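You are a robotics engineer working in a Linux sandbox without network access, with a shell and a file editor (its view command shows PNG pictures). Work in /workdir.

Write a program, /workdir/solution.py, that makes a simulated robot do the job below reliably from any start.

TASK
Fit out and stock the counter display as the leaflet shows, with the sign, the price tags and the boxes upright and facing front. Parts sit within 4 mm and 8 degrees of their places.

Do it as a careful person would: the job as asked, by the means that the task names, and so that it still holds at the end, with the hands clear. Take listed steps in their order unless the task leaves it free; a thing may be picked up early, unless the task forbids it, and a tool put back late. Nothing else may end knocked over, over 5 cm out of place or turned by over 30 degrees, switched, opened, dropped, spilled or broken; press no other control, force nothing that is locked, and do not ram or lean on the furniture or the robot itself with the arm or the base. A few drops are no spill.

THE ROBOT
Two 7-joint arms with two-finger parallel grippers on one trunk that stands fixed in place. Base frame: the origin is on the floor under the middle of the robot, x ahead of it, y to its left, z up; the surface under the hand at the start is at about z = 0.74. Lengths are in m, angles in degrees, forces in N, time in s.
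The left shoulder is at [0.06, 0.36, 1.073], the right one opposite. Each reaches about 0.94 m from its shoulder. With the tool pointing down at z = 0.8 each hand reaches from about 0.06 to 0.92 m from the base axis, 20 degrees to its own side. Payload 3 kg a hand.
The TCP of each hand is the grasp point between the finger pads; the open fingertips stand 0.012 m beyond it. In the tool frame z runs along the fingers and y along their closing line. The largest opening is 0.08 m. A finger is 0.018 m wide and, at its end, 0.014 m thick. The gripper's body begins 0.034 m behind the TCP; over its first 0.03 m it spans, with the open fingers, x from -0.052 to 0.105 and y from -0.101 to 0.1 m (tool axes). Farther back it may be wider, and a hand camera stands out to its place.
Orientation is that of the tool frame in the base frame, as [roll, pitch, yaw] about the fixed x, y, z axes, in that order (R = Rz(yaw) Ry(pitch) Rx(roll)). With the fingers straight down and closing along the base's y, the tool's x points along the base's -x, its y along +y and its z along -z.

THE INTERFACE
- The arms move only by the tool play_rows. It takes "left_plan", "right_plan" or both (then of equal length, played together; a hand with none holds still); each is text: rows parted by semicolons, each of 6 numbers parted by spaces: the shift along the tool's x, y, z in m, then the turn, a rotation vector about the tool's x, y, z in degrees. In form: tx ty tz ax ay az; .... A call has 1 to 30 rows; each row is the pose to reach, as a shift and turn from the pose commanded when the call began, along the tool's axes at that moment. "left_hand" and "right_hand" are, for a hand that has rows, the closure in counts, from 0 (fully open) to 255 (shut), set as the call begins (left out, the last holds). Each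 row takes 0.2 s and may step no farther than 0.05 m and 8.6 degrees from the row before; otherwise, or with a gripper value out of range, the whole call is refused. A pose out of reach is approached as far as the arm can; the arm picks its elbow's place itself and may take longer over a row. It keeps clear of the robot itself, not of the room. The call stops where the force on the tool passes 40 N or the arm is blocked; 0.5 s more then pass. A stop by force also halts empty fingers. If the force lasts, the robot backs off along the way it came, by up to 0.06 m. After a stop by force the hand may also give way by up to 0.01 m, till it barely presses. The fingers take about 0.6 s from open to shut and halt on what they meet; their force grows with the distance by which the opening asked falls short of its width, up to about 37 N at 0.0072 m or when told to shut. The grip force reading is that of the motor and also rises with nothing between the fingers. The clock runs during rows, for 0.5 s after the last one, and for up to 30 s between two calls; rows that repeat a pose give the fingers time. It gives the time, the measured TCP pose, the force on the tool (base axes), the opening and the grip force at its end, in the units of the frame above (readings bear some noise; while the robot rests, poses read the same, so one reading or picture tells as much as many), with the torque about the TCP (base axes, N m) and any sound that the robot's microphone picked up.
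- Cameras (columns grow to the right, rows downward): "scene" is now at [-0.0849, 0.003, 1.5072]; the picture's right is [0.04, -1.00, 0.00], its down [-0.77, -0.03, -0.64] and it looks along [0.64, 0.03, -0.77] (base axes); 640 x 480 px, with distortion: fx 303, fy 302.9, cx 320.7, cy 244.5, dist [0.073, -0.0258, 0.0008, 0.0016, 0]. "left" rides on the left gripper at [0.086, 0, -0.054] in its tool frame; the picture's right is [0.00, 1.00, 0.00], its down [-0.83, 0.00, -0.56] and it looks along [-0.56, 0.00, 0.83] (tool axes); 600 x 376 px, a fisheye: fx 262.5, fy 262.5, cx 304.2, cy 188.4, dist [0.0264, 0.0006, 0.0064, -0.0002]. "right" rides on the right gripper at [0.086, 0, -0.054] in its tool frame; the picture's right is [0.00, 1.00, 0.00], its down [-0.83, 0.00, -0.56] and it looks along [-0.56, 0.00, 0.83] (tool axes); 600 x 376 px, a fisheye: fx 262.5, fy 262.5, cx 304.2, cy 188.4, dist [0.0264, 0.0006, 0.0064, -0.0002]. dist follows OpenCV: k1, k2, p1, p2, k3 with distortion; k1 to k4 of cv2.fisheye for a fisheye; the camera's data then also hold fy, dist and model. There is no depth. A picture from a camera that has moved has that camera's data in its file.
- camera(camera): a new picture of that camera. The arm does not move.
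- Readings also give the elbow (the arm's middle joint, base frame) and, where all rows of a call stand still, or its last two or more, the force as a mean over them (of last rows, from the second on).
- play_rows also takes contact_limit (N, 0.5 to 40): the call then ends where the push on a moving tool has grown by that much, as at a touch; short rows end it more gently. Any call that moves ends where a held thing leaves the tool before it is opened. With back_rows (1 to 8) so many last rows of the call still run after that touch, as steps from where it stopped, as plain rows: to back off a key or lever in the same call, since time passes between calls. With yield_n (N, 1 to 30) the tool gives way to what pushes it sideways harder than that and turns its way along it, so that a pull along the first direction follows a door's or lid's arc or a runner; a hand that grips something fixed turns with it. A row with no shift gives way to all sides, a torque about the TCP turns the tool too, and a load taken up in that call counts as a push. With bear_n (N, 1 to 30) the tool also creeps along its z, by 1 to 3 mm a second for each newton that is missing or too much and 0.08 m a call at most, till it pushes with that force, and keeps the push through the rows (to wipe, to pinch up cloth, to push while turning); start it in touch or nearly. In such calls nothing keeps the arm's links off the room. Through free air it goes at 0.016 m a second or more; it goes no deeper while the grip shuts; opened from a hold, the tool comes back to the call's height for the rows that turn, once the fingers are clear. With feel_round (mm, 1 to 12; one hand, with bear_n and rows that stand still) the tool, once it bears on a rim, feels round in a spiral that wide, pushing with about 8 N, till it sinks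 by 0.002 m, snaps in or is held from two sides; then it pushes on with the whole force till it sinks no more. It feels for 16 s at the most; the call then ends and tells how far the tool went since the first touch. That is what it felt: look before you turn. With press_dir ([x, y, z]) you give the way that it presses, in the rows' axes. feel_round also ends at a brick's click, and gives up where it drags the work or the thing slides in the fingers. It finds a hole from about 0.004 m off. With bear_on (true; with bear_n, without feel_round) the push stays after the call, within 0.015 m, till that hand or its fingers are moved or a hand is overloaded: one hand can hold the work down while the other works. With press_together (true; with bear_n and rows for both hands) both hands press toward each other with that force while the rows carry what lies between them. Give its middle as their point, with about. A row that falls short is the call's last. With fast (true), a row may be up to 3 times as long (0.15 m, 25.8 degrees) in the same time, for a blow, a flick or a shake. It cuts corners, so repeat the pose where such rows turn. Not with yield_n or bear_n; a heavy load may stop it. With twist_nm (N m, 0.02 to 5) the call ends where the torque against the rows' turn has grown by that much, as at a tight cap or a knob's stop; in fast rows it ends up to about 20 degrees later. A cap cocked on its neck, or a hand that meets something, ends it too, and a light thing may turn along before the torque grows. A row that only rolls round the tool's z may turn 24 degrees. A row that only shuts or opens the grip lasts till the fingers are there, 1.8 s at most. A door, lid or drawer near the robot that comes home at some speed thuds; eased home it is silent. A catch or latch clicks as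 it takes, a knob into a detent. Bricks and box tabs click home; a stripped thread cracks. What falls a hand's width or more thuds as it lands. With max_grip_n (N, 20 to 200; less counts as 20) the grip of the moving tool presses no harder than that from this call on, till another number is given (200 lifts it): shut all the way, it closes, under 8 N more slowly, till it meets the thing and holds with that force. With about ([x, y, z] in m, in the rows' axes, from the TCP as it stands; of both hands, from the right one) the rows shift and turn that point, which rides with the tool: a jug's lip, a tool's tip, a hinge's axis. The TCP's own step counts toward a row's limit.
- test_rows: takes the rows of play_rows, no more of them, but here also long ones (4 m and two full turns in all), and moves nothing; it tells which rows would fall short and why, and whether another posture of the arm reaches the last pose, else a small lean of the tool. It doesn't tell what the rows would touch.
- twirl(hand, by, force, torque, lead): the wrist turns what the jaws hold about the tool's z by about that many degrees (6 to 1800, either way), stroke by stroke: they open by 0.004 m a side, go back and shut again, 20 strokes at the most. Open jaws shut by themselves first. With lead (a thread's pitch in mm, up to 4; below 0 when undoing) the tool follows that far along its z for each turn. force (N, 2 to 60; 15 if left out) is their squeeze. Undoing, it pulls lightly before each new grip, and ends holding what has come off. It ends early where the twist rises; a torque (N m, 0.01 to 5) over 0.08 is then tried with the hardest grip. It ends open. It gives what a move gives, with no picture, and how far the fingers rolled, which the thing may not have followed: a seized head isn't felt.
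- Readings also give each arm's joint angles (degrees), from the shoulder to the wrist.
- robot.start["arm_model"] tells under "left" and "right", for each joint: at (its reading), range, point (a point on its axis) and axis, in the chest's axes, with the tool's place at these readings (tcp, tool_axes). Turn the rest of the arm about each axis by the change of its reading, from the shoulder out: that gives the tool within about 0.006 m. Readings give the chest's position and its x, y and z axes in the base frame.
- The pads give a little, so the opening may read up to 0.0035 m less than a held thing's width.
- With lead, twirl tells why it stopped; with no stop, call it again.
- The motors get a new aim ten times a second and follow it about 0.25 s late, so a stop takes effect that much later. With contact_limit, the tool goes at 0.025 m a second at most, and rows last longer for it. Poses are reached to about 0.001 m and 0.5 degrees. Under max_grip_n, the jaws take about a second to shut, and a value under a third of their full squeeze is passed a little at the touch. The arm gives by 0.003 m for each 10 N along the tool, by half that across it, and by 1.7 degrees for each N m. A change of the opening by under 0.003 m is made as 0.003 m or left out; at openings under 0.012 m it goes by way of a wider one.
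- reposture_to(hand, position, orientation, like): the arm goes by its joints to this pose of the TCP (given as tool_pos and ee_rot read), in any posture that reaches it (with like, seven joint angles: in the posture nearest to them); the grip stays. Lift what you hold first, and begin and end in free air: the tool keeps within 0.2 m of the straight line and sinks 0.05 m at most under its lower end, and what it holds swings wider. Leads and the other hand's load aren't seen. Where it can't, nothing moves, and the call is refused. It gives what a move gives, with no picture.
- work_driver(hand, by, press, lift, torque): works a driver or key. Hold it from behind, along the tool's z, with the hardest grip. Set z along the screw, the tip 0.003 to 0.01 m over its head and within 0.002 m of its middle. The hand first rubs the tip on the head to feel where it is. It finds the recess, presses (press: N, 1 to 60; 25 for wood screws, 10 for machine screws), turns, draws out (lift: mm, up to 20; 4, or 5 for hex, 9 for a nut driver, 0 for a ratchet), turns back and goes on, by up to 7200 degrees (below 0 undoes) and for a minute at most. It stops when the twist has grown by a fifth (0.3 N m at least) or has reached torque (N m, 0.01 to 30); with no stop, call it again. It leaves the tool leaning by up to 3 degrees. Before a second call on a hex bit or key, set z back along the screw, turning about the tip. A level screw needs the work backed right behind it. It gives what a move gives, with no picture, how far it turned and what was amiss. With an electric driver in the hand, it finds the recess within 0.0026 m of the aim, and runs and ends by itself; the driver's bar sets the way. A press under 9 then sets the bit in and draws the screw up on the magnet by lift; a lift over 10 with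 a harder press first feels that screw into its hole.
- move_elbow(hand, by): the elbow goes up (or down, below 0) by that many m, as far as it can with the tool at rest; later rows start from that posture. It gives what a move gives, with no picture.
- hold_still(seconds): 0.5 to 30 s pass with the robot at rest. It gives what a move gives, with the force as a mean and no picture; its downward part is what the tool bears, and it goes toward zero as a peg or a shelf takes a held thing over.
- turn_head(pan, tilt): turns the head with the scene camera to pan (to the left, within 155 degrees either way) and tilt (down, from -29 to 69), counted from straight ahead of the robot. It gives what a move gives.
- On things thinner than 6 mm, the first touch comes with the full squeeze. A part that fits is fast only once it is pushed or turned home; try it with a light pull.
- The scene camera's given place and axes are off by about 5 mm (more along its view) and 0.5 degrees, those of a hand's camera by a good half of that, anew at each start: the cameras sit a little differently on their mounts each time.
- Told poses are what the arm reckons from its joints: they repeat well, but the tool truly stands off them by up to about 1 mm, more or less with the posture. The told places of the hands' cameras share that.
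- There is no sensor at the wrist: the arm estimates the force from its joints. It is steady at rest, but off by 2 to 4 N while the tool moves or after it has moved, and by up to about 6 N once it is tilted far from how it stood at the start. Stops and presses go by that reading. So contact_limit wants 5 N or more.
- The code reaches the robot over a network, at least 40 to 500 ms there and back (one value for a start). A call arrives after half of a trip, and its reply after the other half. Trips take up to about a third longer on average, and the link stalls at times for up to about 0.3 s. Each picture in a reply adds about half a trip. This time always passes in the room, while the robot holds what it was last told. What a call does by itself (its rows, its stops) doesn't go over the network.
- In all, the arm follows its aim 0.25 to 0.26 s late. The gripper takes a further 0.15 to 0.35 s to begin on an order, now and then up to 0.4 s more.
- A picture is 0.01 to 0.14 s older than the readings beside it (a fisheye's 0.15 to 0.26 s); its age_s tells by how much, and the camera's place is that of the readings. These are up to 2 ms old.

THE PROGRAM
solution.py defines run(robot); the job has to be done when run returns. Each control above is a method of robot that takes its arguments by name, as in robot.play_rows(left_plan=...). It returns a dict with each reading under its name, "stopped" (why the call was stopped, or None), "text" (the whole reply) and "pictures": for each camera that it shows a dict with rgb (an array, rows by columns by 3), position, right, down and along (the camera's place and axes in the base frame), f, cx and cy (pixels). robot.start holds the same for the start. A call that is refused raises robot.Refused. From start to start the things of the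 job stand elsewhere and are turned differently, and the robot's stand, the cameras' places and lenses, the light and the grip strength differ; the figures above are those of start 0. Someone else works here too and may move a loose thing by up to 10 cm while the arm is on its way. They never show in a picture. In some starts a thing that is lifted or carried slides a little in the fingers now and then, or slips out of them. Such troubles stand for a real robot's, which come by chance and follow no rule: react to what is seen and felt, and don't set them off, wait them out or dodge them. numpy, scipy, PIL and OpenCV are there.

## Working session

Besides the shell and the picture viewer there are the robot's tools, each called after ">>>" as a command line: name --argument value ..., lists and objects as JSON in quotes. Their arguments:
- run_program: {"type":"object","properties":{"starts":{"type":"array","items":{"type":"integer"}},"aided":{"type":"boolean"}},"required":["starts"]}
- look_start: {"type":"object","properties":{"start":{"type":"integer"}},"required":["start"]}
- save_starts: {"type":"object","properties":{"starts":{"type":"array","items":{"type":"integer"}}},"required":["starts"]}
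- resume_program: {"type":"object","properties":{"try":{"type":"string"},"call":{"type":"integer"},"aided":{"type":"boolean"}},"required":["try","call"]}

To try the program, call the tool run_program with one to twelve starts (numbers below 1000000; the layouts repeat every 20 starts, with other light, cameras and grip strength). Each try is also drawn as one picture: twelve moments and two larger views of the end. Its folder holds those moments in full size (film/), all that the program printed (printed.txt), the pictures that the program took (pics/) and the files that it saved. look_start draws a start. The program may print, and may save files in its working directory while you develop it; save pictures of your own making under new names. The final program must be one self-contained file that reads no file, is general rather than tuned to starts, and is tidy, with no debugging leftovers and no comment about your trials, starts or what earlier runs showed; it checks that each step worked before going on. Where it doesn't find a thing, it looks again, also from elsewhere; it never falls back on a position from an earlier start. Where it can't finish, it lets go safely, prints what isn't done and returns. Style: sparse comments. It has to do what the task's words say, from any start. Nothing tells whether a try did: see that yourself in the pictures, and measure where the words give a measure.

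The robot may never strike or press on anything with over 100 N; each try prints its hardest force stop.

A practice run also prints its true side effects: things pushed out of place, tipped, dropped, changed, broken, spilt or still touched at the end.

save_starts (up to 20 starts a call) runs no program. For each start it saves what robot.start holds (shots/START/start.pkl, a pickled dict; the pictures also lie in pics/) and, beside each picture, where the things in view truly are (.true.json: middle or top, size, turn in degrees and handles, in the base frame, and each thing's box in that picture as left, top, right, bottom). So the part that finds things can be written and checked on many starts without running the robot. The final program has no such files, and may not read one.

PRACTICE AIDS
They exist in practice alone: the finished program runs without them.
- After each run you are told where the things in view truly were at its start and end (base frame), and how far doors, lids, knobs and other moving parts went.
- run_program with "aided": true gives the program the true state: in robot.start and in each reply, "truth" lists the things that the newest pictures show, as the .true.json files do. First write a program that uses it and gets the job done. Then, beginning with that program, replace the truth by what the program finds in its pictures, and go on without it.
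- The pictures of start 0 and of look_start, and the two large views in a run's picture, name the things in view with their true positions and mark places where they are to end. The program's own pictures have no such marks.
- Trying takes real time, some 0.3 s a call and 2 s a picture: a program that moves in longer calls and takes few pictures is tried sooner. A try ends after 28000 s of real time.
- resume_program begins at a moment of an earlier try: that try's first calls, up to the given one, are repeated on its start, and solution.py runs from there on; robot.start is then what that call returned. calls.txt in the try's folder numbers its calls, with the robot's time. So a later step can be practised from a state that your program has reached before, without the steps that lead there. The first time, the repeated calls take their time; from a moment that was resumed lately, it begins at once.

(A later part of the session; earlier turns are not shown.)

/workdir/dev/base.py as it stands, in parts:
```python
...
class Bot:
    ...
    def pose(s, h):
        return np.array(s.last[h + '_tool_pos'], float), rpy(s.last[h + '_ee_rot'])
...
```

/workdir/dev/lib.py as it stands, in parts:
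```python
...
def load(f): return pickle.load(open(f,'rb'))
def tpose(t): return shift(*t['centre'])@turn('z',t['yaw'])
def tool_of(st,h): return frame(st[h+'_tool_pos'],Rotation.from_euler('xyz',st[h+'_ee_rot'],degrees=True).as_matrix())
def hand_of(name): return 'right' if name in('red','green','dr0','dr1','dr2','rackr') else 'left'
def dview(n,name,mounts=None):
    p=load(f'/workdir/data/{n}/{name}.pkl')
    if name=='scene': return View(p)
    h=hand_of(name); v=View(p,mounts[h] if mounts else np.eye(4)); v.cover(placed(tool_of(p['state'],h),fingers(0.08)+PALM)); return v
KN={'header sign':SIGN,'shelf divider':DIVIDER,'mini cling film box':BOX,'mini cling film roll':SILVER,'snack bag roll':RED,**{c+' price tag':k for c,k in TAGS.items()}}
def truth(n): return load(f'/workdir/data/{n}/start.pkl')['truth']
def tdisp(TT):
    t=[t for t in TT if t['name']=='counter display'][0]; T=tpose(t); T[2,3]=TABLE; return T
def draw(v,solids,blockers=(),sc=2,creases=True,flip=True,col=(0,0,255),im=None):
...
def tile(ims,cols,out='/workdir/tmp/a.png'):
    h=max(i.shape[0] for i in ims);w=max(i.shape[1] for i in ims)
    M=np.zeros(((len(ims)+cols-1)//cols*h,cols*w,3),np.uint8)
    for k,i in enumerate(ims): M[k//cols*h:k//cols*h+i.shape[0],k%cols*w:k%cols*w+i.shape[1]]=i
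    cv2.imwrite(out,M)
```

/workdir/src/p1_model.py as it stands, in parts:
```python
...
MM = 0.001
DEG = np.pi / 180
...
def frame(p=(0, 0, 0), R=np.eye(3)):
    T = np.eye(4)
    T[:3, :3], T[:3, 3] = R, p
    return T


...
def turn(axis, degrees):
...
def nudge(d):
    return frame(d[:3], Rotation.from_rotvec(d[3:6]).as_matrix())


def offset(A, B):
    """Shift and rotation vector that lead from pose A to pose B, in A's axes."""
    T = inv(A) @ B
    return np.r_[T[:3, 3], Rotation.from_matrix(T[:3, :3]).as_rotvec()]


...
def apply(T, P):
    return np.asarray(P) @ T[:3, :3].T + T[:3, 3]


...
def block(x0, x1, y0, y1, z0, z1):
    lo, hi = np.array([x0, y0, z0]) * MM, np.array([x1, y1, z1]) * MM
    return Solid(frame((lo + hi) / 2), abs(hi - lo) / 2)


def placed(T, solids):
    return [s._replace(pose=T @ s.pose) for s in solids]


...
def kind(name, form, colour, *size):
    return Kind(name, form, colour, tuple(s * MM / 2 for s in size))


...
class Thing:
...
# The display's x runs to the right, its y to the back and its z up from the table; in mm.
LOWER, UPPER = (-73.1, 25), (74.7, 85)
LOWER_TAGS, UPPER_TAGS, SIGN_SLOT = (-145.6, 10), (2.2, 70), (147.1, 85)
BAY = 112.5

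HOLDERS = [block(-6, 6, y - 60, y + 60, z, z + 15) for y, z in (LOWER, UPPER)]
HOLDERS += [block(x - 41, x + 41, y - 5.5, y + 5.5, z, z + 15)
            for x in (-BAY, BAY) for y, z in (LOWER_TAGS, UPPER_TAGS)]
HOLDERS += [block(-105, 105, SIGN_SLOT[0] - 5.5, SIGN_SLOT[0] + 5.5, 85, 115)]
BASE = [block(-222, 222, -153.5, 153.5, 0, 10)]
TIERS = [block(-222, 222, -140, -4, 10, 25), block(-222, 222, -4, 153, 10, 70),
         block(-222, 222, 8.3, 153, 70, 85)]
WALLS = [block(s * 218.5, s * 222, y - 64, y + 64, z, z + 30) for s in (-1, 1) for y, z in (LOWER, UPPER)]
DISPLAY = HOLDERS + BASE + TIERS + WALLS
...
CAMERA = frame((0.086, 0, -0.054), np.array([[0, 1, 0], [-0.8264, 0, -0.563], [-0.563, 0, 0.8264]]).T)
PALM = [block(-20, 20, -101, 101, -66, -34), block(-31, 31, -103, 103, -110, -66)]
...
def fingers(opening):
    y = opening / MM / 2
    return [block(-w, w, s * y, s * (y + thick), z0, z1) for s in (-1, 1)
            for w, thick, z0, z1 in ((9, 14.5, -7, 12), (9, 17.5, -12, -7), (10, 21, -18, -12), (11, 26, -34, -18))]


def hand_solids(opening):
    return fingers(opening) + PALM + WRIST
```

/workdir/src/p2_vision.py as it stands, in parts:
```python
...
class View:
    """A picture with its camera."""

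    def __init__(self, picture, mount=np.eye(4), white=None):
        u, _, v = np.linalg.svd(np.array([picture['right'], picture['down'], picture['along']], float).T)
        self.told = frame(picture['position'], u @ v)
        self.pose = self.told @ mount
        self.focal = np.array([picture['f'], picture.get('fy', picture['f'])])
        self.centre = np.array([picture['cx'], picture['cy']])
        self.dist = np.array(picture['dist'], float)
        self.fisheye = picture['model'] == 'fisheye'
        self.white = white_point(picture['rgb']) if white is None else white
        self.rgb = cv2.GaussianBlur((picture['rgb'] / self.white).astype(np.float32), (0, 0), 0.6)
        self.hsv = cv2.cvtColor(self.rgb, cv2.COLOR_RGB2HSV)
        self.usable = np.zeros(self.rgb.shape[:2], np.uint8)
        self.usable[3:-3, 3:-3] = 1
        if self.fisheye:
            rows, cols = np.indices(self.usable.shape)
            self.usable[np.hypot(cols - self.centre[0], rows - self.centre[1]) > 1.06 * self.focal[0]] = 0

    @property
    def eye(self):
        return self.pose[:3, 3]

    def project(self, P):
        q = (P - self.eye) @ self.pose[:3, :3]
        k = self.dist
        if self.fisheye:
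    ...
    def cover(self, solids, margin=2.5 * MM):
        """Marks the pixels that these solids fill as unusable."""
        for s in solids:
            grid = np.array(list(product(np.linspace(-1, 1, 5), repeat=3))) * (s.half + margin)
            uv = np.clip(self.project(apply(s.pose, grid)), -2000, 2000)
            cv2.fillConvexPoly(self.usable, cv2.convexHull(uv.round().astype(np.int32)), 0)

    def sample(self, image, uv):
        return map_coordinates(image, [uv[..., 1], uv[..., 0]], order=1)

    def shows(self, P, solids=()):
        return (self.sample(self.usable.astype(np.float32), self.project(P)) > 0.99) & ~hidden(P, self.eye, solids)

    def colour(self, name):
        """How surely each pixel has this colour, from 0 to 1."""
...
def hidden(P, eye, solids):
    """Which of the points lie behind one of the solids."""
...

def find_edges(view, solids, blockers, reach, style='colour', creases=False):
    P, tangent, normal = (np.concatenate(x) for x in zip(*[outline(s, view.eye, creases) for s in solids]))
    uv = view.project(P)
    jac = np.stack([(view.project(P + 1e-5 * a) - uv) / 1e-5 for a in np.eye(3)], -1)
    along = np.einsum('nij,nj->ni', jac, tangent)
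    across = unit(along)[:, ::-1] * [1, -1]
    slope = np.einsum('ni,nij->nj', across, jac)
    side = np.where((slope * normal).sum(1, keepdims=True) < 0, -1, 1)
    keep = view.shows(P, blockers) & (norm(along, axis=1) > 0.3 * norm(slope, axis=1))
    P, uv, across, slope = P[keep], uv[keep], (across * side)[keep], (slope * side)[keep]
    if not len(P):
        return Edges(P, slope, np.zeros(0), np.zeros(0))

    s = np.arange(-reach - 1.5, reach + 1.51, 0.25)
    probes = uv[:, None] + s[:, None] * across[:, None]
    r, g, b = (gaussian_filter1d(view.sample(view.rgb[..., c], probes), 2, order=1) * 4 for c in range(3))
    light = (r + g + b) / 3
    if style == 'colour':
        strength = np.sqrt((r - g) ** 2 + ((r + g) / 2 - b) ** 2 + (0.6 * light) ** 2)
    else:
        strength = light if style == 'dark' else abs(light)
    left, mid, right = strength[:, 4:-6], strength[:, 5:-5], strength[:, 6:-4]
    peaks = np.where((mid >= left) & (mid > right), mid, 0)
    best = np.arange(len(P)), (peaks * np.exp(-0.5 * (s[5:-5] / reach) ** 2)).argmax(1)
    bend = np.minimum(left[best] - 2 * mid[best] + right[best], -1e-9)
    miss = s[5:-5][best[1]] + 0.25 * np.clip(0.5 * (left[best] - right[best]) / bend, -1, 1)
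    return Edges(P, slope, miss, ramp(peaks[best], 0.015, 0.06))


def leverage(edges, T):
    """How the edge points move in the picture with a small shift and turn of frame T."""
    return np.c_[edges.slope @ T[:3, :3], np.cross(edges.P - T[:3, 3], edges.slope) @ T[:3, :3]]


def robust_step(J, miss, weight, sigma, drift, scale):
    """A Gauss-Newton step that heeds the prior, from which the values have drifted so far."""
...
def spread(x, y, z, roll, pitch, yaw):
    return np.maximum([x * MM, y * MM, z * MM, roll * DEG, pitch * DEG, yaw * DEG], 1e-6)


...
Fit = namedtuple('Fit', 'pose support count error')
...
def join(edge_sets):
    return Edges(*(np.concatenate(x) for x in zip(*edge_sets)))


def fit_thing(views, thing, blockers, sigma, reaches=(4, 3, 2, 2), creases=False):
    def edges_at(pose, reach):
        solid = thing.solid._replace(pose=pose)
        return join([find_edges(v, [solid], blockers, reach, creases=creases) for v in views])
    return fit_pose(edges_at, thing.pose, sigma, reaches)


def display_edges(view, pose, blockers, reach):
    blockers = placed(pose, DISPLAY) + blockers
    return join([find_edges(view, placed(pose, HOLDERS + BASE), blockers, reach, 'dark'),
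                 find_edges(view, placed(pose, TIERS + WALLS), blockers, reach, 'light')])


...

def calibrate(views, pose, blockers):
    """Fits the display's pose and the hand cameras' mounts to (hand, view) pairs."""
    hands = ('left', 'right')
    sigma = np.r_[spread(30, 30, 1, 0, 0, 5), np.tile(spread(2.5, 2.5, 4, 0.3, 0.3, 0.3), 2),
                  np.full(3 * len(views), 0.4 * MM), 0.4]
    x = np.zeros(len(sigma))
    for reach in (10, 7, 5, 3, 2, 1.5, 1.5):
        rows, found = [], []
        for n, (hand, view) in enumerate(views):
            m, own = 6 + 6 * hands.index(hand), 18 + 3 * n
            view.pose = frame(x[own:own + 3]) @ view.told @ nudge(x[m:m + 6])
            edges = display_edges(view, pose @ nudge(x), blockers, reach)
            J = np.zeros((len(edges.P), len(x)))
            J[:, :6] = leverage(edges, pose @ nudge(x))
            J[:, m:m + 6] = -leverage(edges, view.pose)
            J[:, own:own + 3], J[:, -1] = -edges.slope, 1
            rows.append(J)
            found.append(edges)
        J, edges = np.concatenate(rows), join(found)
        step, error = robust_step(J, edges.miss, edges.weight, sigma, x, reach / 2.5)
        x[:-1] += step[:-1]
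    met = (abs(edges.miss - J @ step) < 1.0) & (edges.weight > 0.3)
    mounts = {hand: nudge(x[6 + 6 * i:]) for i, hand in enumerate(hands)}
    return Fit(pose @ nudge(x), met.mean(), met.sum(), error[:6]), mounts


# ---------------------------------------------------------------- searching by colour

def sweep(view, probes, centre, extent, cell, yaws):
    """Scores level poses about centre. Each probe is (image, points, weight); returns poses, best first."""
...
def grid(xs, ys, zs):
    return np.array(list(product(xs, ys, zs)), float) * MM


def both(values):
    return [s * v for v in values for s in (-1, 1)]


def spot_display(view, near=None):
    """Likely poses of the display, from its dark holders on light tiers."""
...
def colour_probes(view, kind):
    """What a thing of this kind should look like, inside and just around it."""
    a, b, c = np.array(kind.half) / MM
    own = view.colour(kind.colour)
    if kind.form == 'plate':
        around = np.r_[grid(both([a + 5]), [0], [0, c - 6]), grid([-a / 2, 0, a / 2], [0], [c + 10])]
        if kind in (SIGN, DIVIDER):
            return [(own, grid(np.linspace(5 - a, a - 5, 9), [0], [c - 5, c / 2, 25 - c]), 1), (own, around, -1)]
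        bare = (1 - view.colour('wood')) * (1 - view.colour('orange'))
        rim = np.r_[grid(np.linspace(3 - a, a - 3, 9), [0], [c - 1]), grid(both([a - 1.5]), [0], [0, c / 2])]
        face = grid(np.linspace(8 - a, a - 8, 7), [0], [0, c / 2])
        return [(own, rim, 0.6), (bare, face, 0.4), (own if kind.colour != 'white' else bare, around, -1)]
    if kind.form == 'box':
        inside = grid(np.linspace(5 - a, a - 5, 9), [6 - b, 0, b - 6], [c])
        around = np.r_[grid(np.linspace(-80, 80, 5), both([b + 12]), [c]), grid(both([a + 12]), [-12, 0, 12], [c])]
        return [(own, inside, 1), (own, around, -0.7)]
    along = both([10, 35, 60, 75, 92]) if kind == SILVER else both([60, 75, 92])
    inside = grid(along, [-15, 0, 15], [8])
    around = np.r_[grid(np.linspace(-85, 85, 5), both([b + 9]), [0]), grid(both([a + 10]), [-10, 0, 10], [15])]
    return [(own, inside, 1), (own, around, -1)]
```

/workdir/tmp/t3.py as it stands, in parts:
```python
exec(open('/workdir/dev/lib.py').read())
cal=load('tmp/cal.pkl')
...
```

```bash
cd /workdir && python3 - <<'E'
s=open('src/p1_model.py').read()
s=s.replace('''def hand_solids(opening):''','''def pads(opening):
    y = opening / MM / 2
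    return [block(-8.8, 8.1, s * (y - 0.2), s * (y + 8.9), -6.2, 9.6) for s in (-1, 1)]


def hand_solids(opening):''')
open('src/p1_model.py','w').write(s)
s=open('src/p2_vision.py').read()
s=s.replace('''    def __init__(self, picture, mount=np.eye(4), white=None):
''','''    def __init__(self, picture, mount=np.eye(4), white=None, hand=None, opening=None):
        self.hand, self.opening = hand, opening
''')
s=s.replace('''> 1.06 * self.focal[0]] = 0
''','''> 1.06 * self.focal[0]] = 0
        self.in_frame = self.usable.copy()
        if hand:
            self.cover(placed(self.tool, fingers(opening) + PALM))

    @property
    def tool(self):
        return self.told @ inv(CAMERA)
''')
s=s.replace("def find_edges(view, solids, blockers, reach, style='colour', creases=False):","def find_edges(view, solids, blockers, reach, style='colour', creases=False, mask=None):")
s=s.replace("keep = view.shows(P, blockers) &","keep = view.shows(P, blockers, mask) &")
s=s.replace('''    def shows(self, P, solids=()):
        return (self.sample(self.usable.astype(np.float32), self.project(P)) > 0.99) & ~hidden(P, self.eye, solids)
''','''    def shows(self, P, solids=(), mask=None):
        mask = np.float32(self.usable if mask is None else mask)
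        return (self.sample(mask, self.project(P)) > 0.99) & ~hidden(P, self.eye, solids)
''')
a=s.index('def calibrate'); b=s.index('# ---------------------------------------------------------------- searching')
s=s[:a]+'''def calibrate(views, pose, blockers):
    """Fits the display's pose and the hand cameras' mounts to the display's and the finger pads' edges."""
    hands = ('left', 'right')
    sigma = np.r_[spread(30, 30, 1, 0, 0, 5), np.tile(spread(2.5, 2.5, 4, 0.3, 0.3, 0.3), 2),
                  np.full(3 * len(views), 0.5 * MM), 0.4]
    x = np.zeros(len(sigma))
    for reach in (10, 7, 5, 3, 2, 1.5, 1.5):
        rows, found = [], []
        for n, view in enumerate(views):
            m, own = 6 + 6 * hands.index(view.hand), 18 + 3 * n
            view.pose = frame(x[own:own + 3]) @ view.told @ nudge(x[m:m + 6])
            seen = display_edges(view, pose @ nudge(x), blockers, reach)
            tips = placed(frame(x[own:own + 3]) @ view.tool, pads(view.opening))
            tips = find_edges(view, tips, [], 1.5 * reach, 'dark', mask=view.in_frame)
            edges, k = join([seen, tips._replace(weight=tips.weight * (reach < 6))]), len(seen.P)
            J = np.zeros((len(edges.P), len(x)))
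            J[:, m:m + 6], J[:, -1] = -leverage(edges, view.pose), 1
            J[:k, :6], J[:k, own:own + 3] = leverage(seen, pose @ nudge(x)), -seen.slope
            rows.append(J)
            found.append(edges)
        J, edges = np.concatenate(rows), join(found)
        step, error = robust_step(J, edges.miss, edges.weight, sigma, x, reach / 2.5)
        x[:-1] += step[:-1]
    met = (abs(edges.miss - J @ step) < 1.0) & (edges.weight > 0.3)
    mounts = {hand: nudge(x[6 + 6 * i:]) for i, hand in enumerate(hands)}
    return Fit(pose @ nudge(x), met.mean(), met.sum(), error[:6]), mounts


'''+s[b:]
open('src/p2_vision.py','w').write(s)
s=open('dev/lib.py').read()
s=s.replace("v=View(p,mounts[h] if mounts else np.eye(4)); v.cover(placed(tool_of(p['state'],h),fingers(0.08)+PALM)); return v","return View(p,mounts[h] if mounts else np.eye(4),None,h,p['state'][h+'_opening'])")
open('dev/lib.py','w').write(s)
E
cat > tmp/t1.py <<'E'
exec(open('/workdir/dev/lib.py').read())
out={}; E=[]
for n in range(20):
    TT=truth(n); D=tdisp(TT); v=dview(n,'scene'); c=spot_display(v)
    vs=[dview(n,k) for k in('dl0','dl1','dl2','dr0','dr1','dr2')]
    c2=spot_display(vs[1],c[0][1])
    f,m=calibrate(vs,c2[0][1],[]); out[n]=(f.pose,m,[v.pose for v in vs])
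    e=offset(D,f.pose); own=np.array([v.eye-(v.told@m[v.hand])[:3,3] for v in vs])/MM
    E.append(np.r_[e[:3]/MM,e[5]/DEG,f.support,offset(np.eye(4),m['left'])/([MM]*3+[DEG]*3),offset(np.eye(4),m['right'])/([MM]*3+[DEG]*3),own.ravel()])
E=np.array(E); print(E.mean(0)[:17],'\n',E.std(0)[:17],'\n',abs(E).max(0)[:17],E[:,4].min()); print(E.mean(0)[17:],'\n',E.std(0)[17:])
pickle.dump(out,open('tmp/cal.pkl','wb'))
p=load('data/3/dl1.pkl'); print(offset(View(p,hand='left',opening=.08).tool,tool_of(p['state'],'left'))/([MM]*3+[DEG]*3),p['position'],p['right'],p['along'])
E
python3 tmp/t1.py
cat > tmp/t4.py <<'E'
exec(open('/workdir/dev/lib.py').read())
cal=load('tmp/cal.pkl'); nS=len(DISPLAY); NP=6*nS+1
H=np.zeros((NP,NP)); g=np.zeros(NP)
for n in range(20):
    D,m,poses=cal[n]; Js=[];Ks=[];ms=[];ws=[]
    for vi,(k,P) in enumerate(zip(('dl0','dl1','dl2','dr0','dr1','dr2'),poses)):
        v=dview(n,k); v.pose=P; B=placed(D,DISPLAY)
        for si,s in enumerate(B):
            e=find_edges(v,[s],B,2,'dark' if si<len(HOLDERS)+1 else 'light')
            L=apply(inv(s.pose),e.P); gl=e.slope@D[:3,:3]*MM; J=np.zeros((len(L),NP))
            for i in range(6): J[:,6*si+i]=(abs(L[:,i//2]-(2*(i%2)-1)*s.half[i//2])<1e-6)*gl[:,i//2]
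            J[:,-1]=si<len(HOLDERS)+1
            K=np.zeros((len(L),6+12+18)); K[:,:6]=leverage(e,D); o=6+6*(v.hand=='right'); K[:,o:o+6]=leverage(e,P); K[:,18+3*vi:21+3*vi]=e.slope
            Js.append(J);Ks.append(K);ms.append(e.miss);ws.append(e.weight/(1+(e.miss/.8)**2)**2)
    J,K,mm,w=map(np.concatenate,(Js,Ks,ms,ws))
    sg=np.r_[spread(.3,.3,.3,0,0,.1),np.tile(spread(.2,.2,.3,.1,.1,.1),2),np.full(18,.4*MM)]
    A=inv(K.T@(K*w[:,None])+np.diag(sg**-2)); C=J.T@(K*w[:,None])
    H+=J.T@(J*w[:,None])-C@A@C.T; g+=J.T@(w*mm)-C@A@(K.T@(w*mm))
x=np.linalg.solve(H+np.eye(NP)*30,g); sd=np.sqrt(np.diag(inv(H+np.eye(NP)*1e-2)))
for si,s in enumerate(DISPLAY):
    b=np.array([s.pose[i//2,3]+(2*(i%2)-1)*s.half[i//2] for i in range(6)])/MM
    print(si,np.round(b+x[6*si:6*si+6],1),np.round(x[6*si:6*si+6],1))
print(x[-1])
E
python3 tmp/t4.py
```

```text
[ 0.01 -0.04  0.12  0.12  0.75  0.77  0.91 -1.86  0.02  0.03 -0.08 -0.35  1.52 -1.11  0.1   0.08  0.03] 
 [0.63 0.67 0.29 0.35 0.02 2.01 1.11 2.49 0.2  0.18 0.13 1.72 2.25 3.33 0.15 0.16 0.16] 
 [1.52 1.28 0.59 0.7  0.79 4.79 3.17 5.77 0.39 0.33 0.39 3.59 5.51 7.94 0.42 0.32 0.39] 0.7181128896377422
[-0.08  0.56 -0.06  0.01  0.2  -0.28  0.36  0.35 -0.33 -0.09 -0.49  0.33 -0.18 -0.23  0.04 -0.16 -0.51  0.22] 
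 [0.54 0.58 0.24 0.42 0.45 0.25 0.56 0.5  0.32 0.5  0.76 0.27 0.47 0.47 0.3  0.52 0.42 0.29]
[ 0.32  0.27  1.39  0.11 -0.01  0.13] [0.6  0.15 1.07] [ 0.71  0.71 -0.01] [ 0.24 -0.25 -0.94]
0 [  -6.2    6.3 -133.   -13.1   24.5   39.7] [-0.2  0.3  0.1  0.  -0.5 -0.3]
1 [ -6.3   6.3  15.  134.7  85.5 100.6] [-0.3  0.3  0.3 -0.   0.5  0.6]
2 [-153.4  -71.4 -151.3 -140.2    9.9   24.7] [ 0.1  0.1 -0.2 -0.1 -0.1 -0.3]
3 [-153.4  -71.6   -3.7    7.9   69.9   85.1] [ 0.1 -0.1 -0.4  0.2 -0.1  0.1]
4 [  71.3  153.5 -151.3 -140.1   10.    24.7] [-0.2  0.  -0.2  0.  -0.  -0.3]
5 [ 71.6 153.4  -3.5   7.9  69.6  85.2] [ 0.1 -0.1 -0.2  0.2 -0.4  0.2]
6 [-105.   104.9  141.7  152.9   85.2  114.4] [ 0.  -0.1  0.1  0.3  0.2 -0.6]
7 [-221.8  221.8 -153.5  153.7   -0.     9.5] [ 0.2 -0.2  0.   0.2 -0.  -0.5]
8 [-221.9  222.  -140.    -4.    10.2   24.8] [ 0.1 -0.  -0.  -0.   0.2 -0.2]
9 [-221.7  221.6   -4.   153.2   10.    69.9] [ 0.3 -0.4 -0.   0.2 -0.  -0.1]
10 [-221.8  221.7    8.1  153.    69.9   85.6] [ 0.2 -0.3 -0.2  0.  -0.1  0.6]
11 [-221.7 -218.4 -137.1   -9.4   24.7   55.2] [ 0.3  0.1 -0.  -0.3 -0.3  0.2]
12 [-222.1 -218.4   10.9  138.7   85.3  115.5] [-0.1  0.1  0.2  0.   0.3  0.5]
13 [ 218.5  221.8 -137.    -9.4   24.6   55.1] [ 0.  -0.2  0.1 -0.3 -0.4  0.1]
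14 [218.6 221.9  11.  138.8  85.2 115.4] [ 0.1 -0.1  0.3  0.1  0.2  0.4]
-0.17950631364184952
```

```bash
cd /workdir && python3 - <<'E'
s=open('src/p2_vision.py').read()
s=s.replace('''hand=None, opening=None):
        self.hand, self.opening = hand, opening
''','''hand=None, tool=None, opening=None):
        self.hand, self.tool, self.opening = hand, tool, opening
''')
s=s.replace('''
    @property
    def tool(self):
        return self.told @ inv(CAMERA)
''','')
open('src/p2_vision.py','w').write(s)
s=open('dev/lib.py').read()
s=s.replace("None,h,p['state']","None,h,tool_of(p['state'],h),p['state']")
open('dev/lib.py','w').write(s)
s=open('src/p1_model.py').read()
s=s.replace("LOWER, UPPER = (-73.1, 25), (74.7, 85)","LOWER, UPPER = (-73.1, 24.8), (74.8, 85.4)").replace("(-145.6, 10), (2.2, 70), (147.1, 85)","(-145.7, 9.8), (2.2, 70), (147.3, 85)")
s=s.replace("block(-6, 6, y - 60","block(-6.2, 6.2, y - 60").replace("y - 5.5, y + 5.5, z, z + 15","y - 5.7, y + 5.7, z, z + 15").replace("SIGN_SLOT[0] - 5.5, SIGN_SLOT[0] + 5.5, 85, 115)","SIGN_SLOT[0] - 5.6, SIGN_SLOT[0] + 5.6, 85, 114.6)")
s=s.replace("BASE = [block(-222, 222, -153.5, 153.5, 0, 10)]","BASE = [block(-222, 222, -153.5, 153.5, 0, 9.6)]").replace("block(-222, 222, -140, -4, 10, 25)","block(-222, 222, -140, -4, 10, LOWER[1])").replace("block(-222, 222, 8.3, 153, 70, 85)","block(-222, 222, 8.1, 153, 70, UPPER[1])")
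open('src/p1_model.py','w').write(s)
E
sed -i '$d' tmp/t1.py; python3 tmp/t1.py
cat > tmp/t5.py <<'E'
exec(open('/workdir/dev/lib.py').read())
cal=load('tmp/cal.pkl')
for n in range(0,20,5):
    for k in('dl0','dr0'):
        p=load(f'data/{n}/{k}.pkl'); h=hand_of(k); print(offset(tool_of(p['state'],h)@CAMERA,View(p).told)/([MM]*3+[DEG]*3),p['f'],p['cx'],p['cy'],p.get('age_s'))
E
python3 tmp/t5.py
```

```text
[ 0.05 -0.15 -0.17  0.12  0.74  0.82  0.12 -1.49 -0.06  0.03 -0.07 -0.48  0.81 -1.44 -0.01  0.09  0.01] 
 [0.61 0.59 0.26 0.3  0.02 1.96 1.12 2.57 0.18 0.21 0.14 1.86 2.34 3.23 0.16 0.17 0.14] 
 [1.42 1.01 0.77 0.61 0.78 4.81 2.17 5.36 0.48 0.33 0.31 4.09 3.99 8.1  0.36 0.35 0.35] 0.7087688219663419
[-0.01  0.55  0.09  0.06  0.03 -0.06  0.28  0.28  0.01  0.09 -0.5   0.12 -0.13 -0.07 -0.15 -0.28 -0.33  0.06] 
 [0.55 0.54 0.26 0.37 0.46 0.23 0.5  0.52 0.27 0.55 0.83 0.26 0.41 0.44 0.3  0.47 0.47 0.29]
[-0.22 -0.11 -0.52  0.06  0.03  0.04] 262.5 304.2 188.4 0.253
[-0.05 -0.38  0.52  0.05  0.14 -0.02] 262.5 304.2 188.4 0.247
[ 0.23  0.51 -0.34  0.23 -0.04  0.07] 262.5 304.2 188.4 0.178
[ 0.28 -1.32 -0.18  0.12 -0.1   0.06] 262.5 304.2 188.4 0.239
[ 0.05  0.26 -0.7   0.07  0.1  -0.05] 262.5 304.2 188.4 0.242
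[ 0.57  0.61  0.55  0.19  0.07 -0.07] 262.5 304.2 188.4 0.171
[-0.3   0.26 -0.73 -0.03 -0.03  0.05] 262.5 304.2 188.4 0.187
[-0.55  0.03  0.79  0.06  0.19 -0.06] 262.5 304.2 188.4 0.218
```

```bash
cd /workdir && python3 - <<'E'
exec(open('/workdir/dev/lib.py').read())
E=[]
for n in range(20):
    s=load(f'shots/{n}/start.pkl')
    for h in('left','right'): E.append(offset(tool_of(s,h)@CAMERA,View(s['pictures'][h]).told)/([MM]*3+[DEG]*3))
print(np.mean(E,0),np.std(E,0)); print([s['pictures'][h][k] for k in('position','right')].__repr__())
E
sed -i "s/tool_of(p\['state'\],h),p/View(p,white=np.ones(3)).told@inv(CAMERA),p/" dev/lib.py
cat > tmp/t6.py <<'E'
exec(open('/workdir/dev/lib.py').read())
cal=load('tmp/cal.pkl')
for n in range(20):
    TT=truth(n); v=dview(n,'scene'); s='%2d '%n
    for K in (SIGN,DIVIDER,BOX,SILVER,RED,GREEN,*TAGS.values()):
        z=TABLE+(0.01 if K.form=='plate' else 0.004)+K.half[2]
        c=sweep(v,colour_probes(v,K),(0.55,0,z),0.8,4*MM,np.arange(0,180,6))
        keep=[]
        for sc,T in c:
            if all(abs(apply(inv(U),T[:3,3]))[1]>0.035 or abs(apply(inv(U),T[:3,3]))[0]>1.6*K.half[0] for _,U in keep): keep.append((sc,T))
        tr=[np.array(t['centre']) for t in TT if KN.get(t['name'])==K]
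        N={SIGN:1,DIVIDER:2,BOX:4}.get(K,3 if K.form=='roll' else 1)
        err=max([min([norm(T[:3,3]-t) for _,T in keep[:N]]+[1]) for t in tr]+[0])
        s+='%s %.2f/%.2f e%3d|'%(K.name[:3],keep[N-1][0] if len(keep)>=N else 0,keep[N][0] if len(keep)>N else 0,err/MM)
    print(s)
E
time python3 tmp/t6.py
```

```text
[ 0.06 -0.21 -0.3   0.05  0.   -0.01] [0.59 0.69 0.53 0.05 0.05 0.06]
[array([ 0.45, -0.22,  1.16]), array([ 0.,  1., -0.])]
 0 sig 0.56/0.49 e 15|div 0.98/0.13 e  7|box 0.83/0.57 e  8|sil 0.96/0.58 e  7|red 0.91/0.72 e  6|gre 0.92/0.77 e  0|yel 0.73/0.72 e740|gre 0.76/0.71 e639|whi 0.80/0.73 e  5|red 0.77/0.72 e666|
 1 sig 0.55/0.51 e 18|div 0.95/0.00 e  5|box 0.77/0.58 e 17|sil 0.90/0.59 e  7|red 0.73/0.71 e  5|gre 0.89/0.80 e  0|yel 0.79/0.71 e756|gre 0.73/0.71 e735|whi 0.80/0.71 e  3|red 0.73/0.71 e689|
 2 sig 0.56/0.52 e 20|div 1.00/0.00 e  8|box 0.80/0.55 e 17|sil 0.89/0.71 e 14|red 0.88/0.71 e  9|gre 0.90/0.78 e  0|yel 0.75/0.73 e  5|gre 0.72/0.71 e497|whi 0.86/0.74 e  7|red 0.75/0.72 e  8|
 3 sig 0.55/0.51 e  8|div 0.96/0.00 e 16|box 0.84/0.59 e 26|sil 0.97/0.61 e 11|red 0.87/0.73 e 22|gre 0.97/0.79 e  0|yel 0.72/0.70 e756|gre 0.72/0.69 e673|whi 0.83/0.71 e 14|red 0.74/0.71 e662|
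 4 sig 0.53/0.45 e  9|div 0.97/0.00 e  8|box 0.79/0.58 e 19|sil 0.89/0.69 e  8|red 0.93/0.67 e 10|gre 0.94/0.79 e  0|yel 0.73/0.73 e  5|gre 0.76/0.70 e651|whi 0.83/0.75 e  4|red 0.77/0.71 e669|
 5 sig 0.55/0.42 e 19|div 0.98/0.00 e 12|box 0.79/0.59 e 21|sil 0.77/0.62 e 18|red 0.85/0.69 e 10|gre 0.86/0.76 e  0|yel 0.75/0.70 e652|gre 0.75/0.73 e703|whi 0.83/0.71 e  7|red 0.79/0.77 e676|
 6 sig 0.55/0.54 e 12|div 0.98/0.00 e  7|box 0.80/0.52 e 12|sil 0.83/0.61 e 17|red 0.85/0.66 e  5|gre 0.86/0.77 e  0|yel 0.75/0.71 e  6|gre 0.72/0.67 e690|whi 0.81/0.71 e  8|red 0.77/0.73 e669|
 7 sig 0.59/0.56 e 17|div 0.98/0.00 e 10|box 0.75/0.32 e 10|sil 0.86/0.54 e  6|red 0.90/0.71 e  8|gre 0.94/0.81 e  0|yel 0.76/0.69 e613|gre 0.72/0.71 e705|whi 0.86/0.71 e  7|red 0.82/0.71 e  4|
 8 sig 0.54/0.53 e 20|div 0.97/0.13 e  8|box 0.74/0.74 e 72|sil 0.73/0.59 e 14|red 0.78/0.65 e 10|gre 0.84/0.76 e  0|yel 0.74/0.73 e630|gre 0.72/0.69 e666|whi 0.84/0.71 e  7|red 0.76/0.69 e677|
 9 sig 0.56/0.49 e 30|div 0.99/0.12 e 21|box 0.77/0.61 e 20|sil 0.84/0.59 e 15|red 0.83/0.69 e 17|gre 0.88/0.78 e  0|yel 0.75/0.71 e727|gre 0.73/0.71 e705|whi 0.89/0.71 e 14|red 0.79/0.70 e 14|
10 sig 0.55/0.52 e 12|div 0.97/0.00 e  3|box 0.79/0.60 e  7|sil 0.88/0.74 e  9|red 0.77/0.72 e  2|gre 0.82/0.75 e  0|yel 0.73/0.71 e625|gre 0.75/0.74 e733|whi 0.83/0.71 e  3|red 0.75/0.73 e  1|
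11 sig 0.55/0.46 e 19|div 0.98/0.00 e  6|box 0.71/0.57 e 17|sil 0.83/0.61 e  5|red 0.77/0.69 e  8|gre 0.94/0.76 e  0|yel 0.70/0.69 e610|gre 0.73/0.71 e671|whi 0.83/0.72 e  4|red 0.76/0.69 e680|
12 sig 0.55/0.51 e 24|div 0.99/0.12 e 14|box 0.73/0.43 e 25|sil 0.80/0.62 e 18|red 0.87/0.67 e 19|gre 0.86/0.81 e  0|yel 0.74/0.73 e 17|gre 0.72/0.70 e722|whi 0.89/0.74 e 14|red 0.77/0.67 e 13|
13 sig 0.57/0.53 e 25|div 0.98/0.00 e 11|box 0.80/0.58 e 17|sil 0.92/0.57 e 12|red 0.81/0.63 e  9|gre 0.88/0.80 e  0|yel 0.76/0.73 e754|gre 0.74/0.71 e703|whi 0.88/0.71 e  8|red 0.80/0.77 e694|
14 sig 0.55/0.52 e 22|div 0.98/0.00 e 11|box 0.79/0.79 e 67|sil 0.79/0.71 e 19|red 0.77/0.72 e  8|gre 0.90/0.77 e  0|yel 0.76/0.70 e625|gre 0.73/0.70 e653|whi 0.90/0.75 e  9|red 0.71/0.69 e655|
15 sig 0.55/0.41 e  8|div 1.00/0.00 e 12|box 0.72/0.46 e 26|sil 0.79/0.66 e 19|red 0.89/0.69 e  8|gre 0.87/0.78 e  0|yel 0.80/0.75 e  5|gre 0.74/0.71 e673|whi 0.97/0.70 e  7|red 0.84/0.80 e 10|
16 sig 0.50/0.48 e 11|div 0.97/0.00 e  7|box 0.74/0.58 e 11|sil 0.80/0.60 e 10|red 0.81/0.68 e  9|gre 0.93/0.79 e  0|yel 0.76/0.72 e752|gre 0.73/0.71 e680|whi 0.79/0.72 e  6|red 0.78/0.71 e677|
17 sig 0.51/0.45 e 25|div 0.98/0.00 e 16|box 0.85/0.57 e 27|sil 0.93/0.56 e 23|red 0.87/0.68 e 21|gre 0.87/0.81 e  0|yel 0.77/0.74 e229|gre 0.72/0.69 e712|whi 0.85/0.71 e 16|red 0.77/0.77 e 18|
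18 sig 0.54/0.54 e 61|div 0.98/0.12 e  9|box 0.78/0.49 e  5|sil 0.89/0.63 e 10|red 0.82/0.65 e 12|gre 0.90/0.77 e  0|yel 0.80/0.76 e  7|gre 0.72/0.72 e515|whi 0.80/0.75 e  8|red 0.76/0.71 e  8|
19 sig 0.55/0.52 e  9|div 0.99/0.00 e  7|box 0.87/0.57 e 10|sil 0.90/0.62 e  7|red 0.82/0.71 e  8|gre 0.88/0.76 e  0|yel 0.71/0.70 e797|gre 0.74/0.70 e710|whi 0.91/0.73 e  6|red 0.74/0.73 e  6|
real	0m31.113s
user	0m29.330s
sys	0m2.322s
```

```bash
cd /workdir && python3 - <<'E'
s=open('src/p2_vision.py').read()
s=s.replace("""        return [(own, rim, 0.6), (bare, face, 0.4), (own if kind.colour != 'white' else bare, around, -1)]
""","""        board = grid(np.linspace(-a, a, 5), both([14, 20]), [-c])
        return [(own, rim, 0.6), (bare, face, 0.4), (view.colour('wood') - 1, np.r_[around[:4], board], 1)]
""")
s+='''
def footing(kind):
    """Height of a thing's middle in the rack or on a tray."""
    return TABLE + kind.half[2] + (10 * MM if kind.form == 'plate' else 3.5 * MM)


def spot(view, kind, centre, extent, cell):
    """Likely poses of things of this kind that stand at the height of centre, best first."""
    return sweep(view, colour_probes(view, kind), centre, extent, cell, np.arange(0, 180, 4))

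'''
open('src/p2_vision.py','w').write(s)
E
python3 tmp/t1.py | head -3
cat > tmp/t7.py <<'E'
exec(open('/workdir/dev/lib.py').read())
cal=load('tmp/cal.pkl'); import collections; ER=collections.defaultdict(list); ims=[]
for n in range(20):
    TT=truth(n); s='%2d '%n; m=cal[n][1]
    for pic,Ks in (('rackl',(SIGN,DIVIDER,*TAGS.values())),('boxes',(BOX,)),('silver',(SILVER,)),('red',(RED,)),('green',(GREEN,))):
      v=dview(n,pic,m); all_=[]
      for K in Ks:
        a=v.pose[:3,2]; z=footing(K); c=v.eye+a*(z-v.eye[2])/a[2]
        keep=[]
        for sc,T in spot(v,K,c,0.28,2*MM)[:12]:
            if sc<0.35 or not all(abs(apply(inv(f.pose),T[:3,3]))[1]>0.03 or abs(apply(inv(f.pose),T[:3,3]))[0]>1.6*K.half[0] for _,f in keep): continue
            f=fit_thing([v],Thing(K,T),[],spread(10,10,.3,0,0,5),(6,4,3,2,2),creases=K==BOX); keep.append((sc,f))
        tr=[tpose(t) for t in TT if KN.get(t['name'])==K]
        N={SIGN:1,DIVIDER:2,BOX:4}.get(K,3 if K.form=='roll' else 1)
        for t in tr:
            f=min(keep[:N],key=lambda k:norm(k[1].pose[:3,3]-t[:3,3]))[1] if keep else None
            if f: e=offset(t,f.pose if abs(offset(t,f.pose)[5])<1.5 else f.pose@turn('z',180)); ER[K.name].append(np.r_[e[:3]/MM,e[5]/DEG,f.support])
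        s+='%s %.2f,%.2f/%s|'%(K.name[:3],min(k[0] for k in keep[:N]) if len(keep)>=N else 0,min(k[1].support for k in keep[:N]) if len(keep)>=N else 0,'%.2f,%.2f'%(keep[N][0],keep[N][1].support) if len(keep)>N else '')
        all_+=[Thing(K,f.pose).solid for _,f in keep[:N]]
      if n==19: ims.append(draw(v,all_,sc=1.6))
    if n%2: print(s)
for k,e in ER.items(): e=np.array(e); print(k,len(e),np.median(e,0),e.std(0),abs(e).max(0))
tile(ims[:4],2)
E
time python3 tmp/t7.py
```

```text
[ 0.02 -0.07  0.01  0.14  0.75  0.74  0.85 -1.86  0.01  0.04 -0.08 -0.34  1.24 -1.17  0.05  0.07 -0.  ] 
 [0.62 0.68 0.27 0.34 0.02 2.02 1.08 2.51 0.19 0.18 0.12 1.73 2.25 3.36 0.16 0.16 0.16] 
 [1.45 1.21 0.62 0.68 0.8  4.72 2.76 5.76 0.37 0.35 0.36 3.63 5.4  8.23 0.4  0.32 0.44] 0.719419366259515
 1 sig 0.76,0.58/0.55,0.17|div 1.00,0.64/|yel 0.49,0.43/|gre 0.43,0.68/|whi 0.74,0.43/0.72,0.58|red 0.55,0.52/0.35,0.36|box 0.00,0.00/|sil 1.00,0.84/|red 1.00,0.76/|gre 1.00,0.77/0.85,0.29|
 3 sig 0.76,0.58/0.56,0.19|div 1.00,0.50/|yel 0.53,0.57/0.42,0.34|gre 0.44,0.62/|whi 0.69,0.30/0.67,0.75|red 0.56,0.31/0.52,0.62|box 0.95,0.76/|sil 0.00,0.00/|red 1.00,0.80/|gre 0.99,0.71/0.82,0.23|
 5 sig 0.72,0.56/0.56,0.21|div 1.00,0.59/|yel 0.50,0.62/0.37,0.69|gre 0.43,0.69/|whi 0.71,0.37/0.66,0.77|red 0.54,0.57/0.47,0.31|box 0.95,0.72/|sil 1.00,0.84/|red 1.00,0.76/|gre 0.99,0.82/0.83,0.22|
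 7 sig 0.73,0.58/0.54,0.19|div 1.00,0.51/|yel 0.50,0.72/0.46,0.23|gre 0.47,0.74/|whi 0.70,0.42/0.66,0.76|red 0.51,0.55/0.39,0.29|box 0.00,0.00/|sil 1.00,0.84/|red 1.00,0.83/|gre 0.99,0.76/0.83,0.24|
 9 sig 0.66,0.58/0.56,0.34|div 1.00,0.54/|yel 0.62,0.30/0.53,0.74|gre 0.48,0.90/|whi 0.69,0.33/0.64,0.71|red 0.65,0.43/0.54,0.46|box 0.97,0.73/0.51,0.15|sil 1.00,0.83/|red 1.00,0.82/|gre 0.99,0.84/0.82,0.18|
11 sig 0.68,0.56/0.56,0.22|div 1.00,0.65/|yel 0.52,0.83/0.42,0.29|gre 0.50,0.68/0.43,0.21|whi 0.65,0.66/0.64,0.71|red 0.53,0.62/0.48,0.50|box 0.93,0.73/0.48,0.18|sil 0.00,0.00/|red 1.00,0.81/|gre 0.99,0.82/0.82,0.24|
13 sig 0.64,0.56/0.53,0.21|div 1.00,0.66/|yel 0.49,0.90/|gre 0.45,0.65/|whi 0.70,0.30/0.66,0.31|red 0.50,0.67/|box 0.83,0.74/|sil 1.00,0.83/|red 0.00,0.00/|gre 0.95,0.78/0.78,0.24|
15 sig 0.64,0.59/0.55,0.26|div 1.00,0.54/|yel 0.49,0.62/|gre 0.44,0.64/|whi 0.77,0.41/0.70,0.41|red 0.48,0.52/|box 0.00,0.00/|sil 1.00,0.84/|red 0.00,0.00/|gre 0.98,0.74/0.82,0.28|
17 sig 0.74,0.58/0.55,0.15|div 1.00,0.54/|yel 0.52,0.53/0.36,0.33|gre 0.50,0.66/|whi 0.66,0.69/0.64,0.34|red 0.64,0.22/0.58,0.27|box 0.00,0.00/|sil 0.00,0.00/|red 0.00,0.00/|gre 0.99,0.76/0.80,0.26|
19 sig 0.66,0.56/0.56,0.17|div 1.00,0.59/|yel 0.57,0.45/0.52,0.59|gre 0.40,0.69/|whi 0.75,0.38/0.68,0.32|red 0.53,0.57/|box 0.93,0.73/|sil 1.00,0.84/|red 0.00,0.00/|gre 0.98,0.79/0.83,0.26|
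sign 20 [ 0.61  1.17 -0.   -0.36  0.58] [0.56 0.86 0.02 0.45 0.01] [1.53 2.75 0.07 0.92 0.59]
divider 40 [ 1.16  3.98 -0.01 -0.88  0.63] [4.16 3.36 0.01 1.68 0.07] [ 8.32 10.22  0.02  3.3   0.78]
yellow tag 20 [-0.17 -1.69 -0.    4.99  0.61] [188.64  87.99   0.    26.22   0.15] [444.98 219.99   0.01  61.28   0.9 ]
green tag 20 [ 0.59  1.13 -0.01 -0.29  0.69] [70.3  38.96  0.01 20.27  0.12] [322.71 179.95   0.02  92.77   0.9 ]
white tag 20 [-59.85 198.89   0.    -0.76   0.37] [92.28 64.46  0.   24.63  0.13] [346.05 208.74   0.01  81.65   0.69]
red tag 20 [ 1.44 -0.65 -0.   -5.77  0.52] [209.26  60.5    0.    41.16   0.13] [453.   186.49   0.01  92.81   0.67]
box 80 [ 1.16 -0.11  0.02 -0.02  0.89] [ 1.36 41.13  0.01  0.84  0.1 ] [  6.09 150.72   0.03   2.46   1.  ]
silver roll 60 [ 2.89 -0.41 -0.51 -0.09  0.86] [ 1.28 35.93  0.01  1.37  0.02] [ 8.64 88.67  0.53  4.43  0.91]
red roll 20 [-1.7  -0.67 -0.54 -0.06  0.84] [ 1.51 38.43  0.01  1.82  0.03] [ 3.36 88.65  0.55  4.3   0.88]
real	0m29.272s
user	0m26.396s
sys	0m2.493s
```

View /workdir/tmp/a.png

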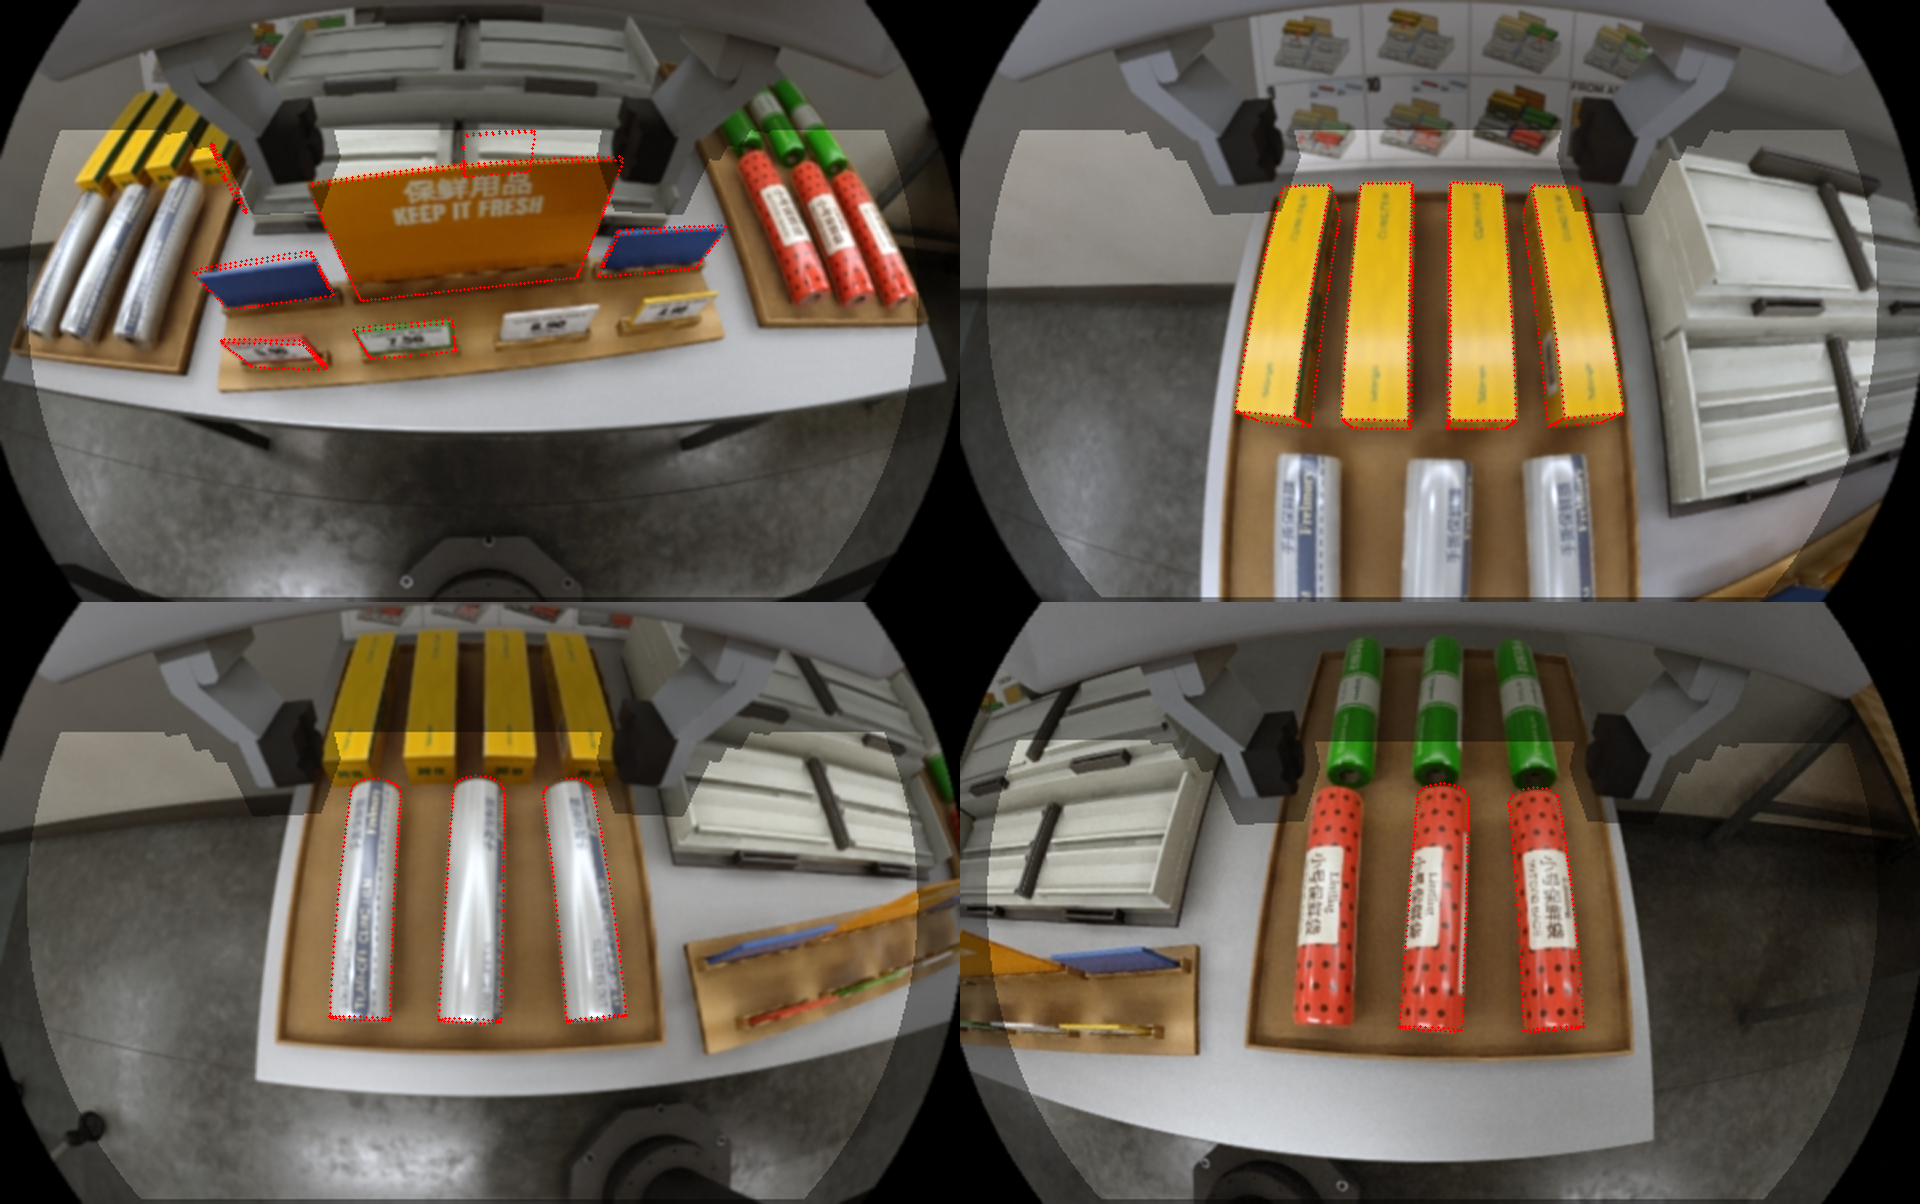

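```bash
cd /workdir && cat > tmp/t8.py <<'E'
exec(open('/workdir/dev/lib.py').read())
cal=load('tmp/cal.pkl'); ims=[]
def crop(v,solids,P,w=60,h=40,sc=5):
    v.usable[:]=1; im=draw(v,solids,sc=sc,flip=False); u=v.project(np.array([P]))[0]*sc
    im=np.pad(im,((400,400),(400,400),(0,0))); x,y=int(u[0])+400,int(u[1])+400
    return np.ascontiguousarray(im[y-h*sc:y+h*sc,x-w*sc:x+w*sc][::-1,::-1])
n=10; TT=truth(n); m=cal[n][1]
S={t['name']:[] for t in TT}
for t in TT:
    if t['name'] in KN: S[t['name']].append(Thing(KN[t['name']],tpose(t)))
for pic,name,loc in (('rackl','shelf divider',(0,0,0)),('rackl','green price tag',(0,0,0)),('rackl','white price tag',(0,0,0)),('silver','mini cling film roll',(.1,0,0)),('silver','mini cling film roll',(-.1,0,0)),('boxes','mini cling film roll',(.1,0,0)),('red','snack bag roll',(.1,0,0)),('red','snack bag roll',(-.1,0,0)),('green','snack bag roll',(.1,0,0))):
    t=S[name][0]; ims.append(crop(dview(n,pic,m),[x.solid for x in S[name]],apply(t.pose,loc)))
tile(ims,3)
E
python3 tmp/t8.py
```

```text
(no output)
```

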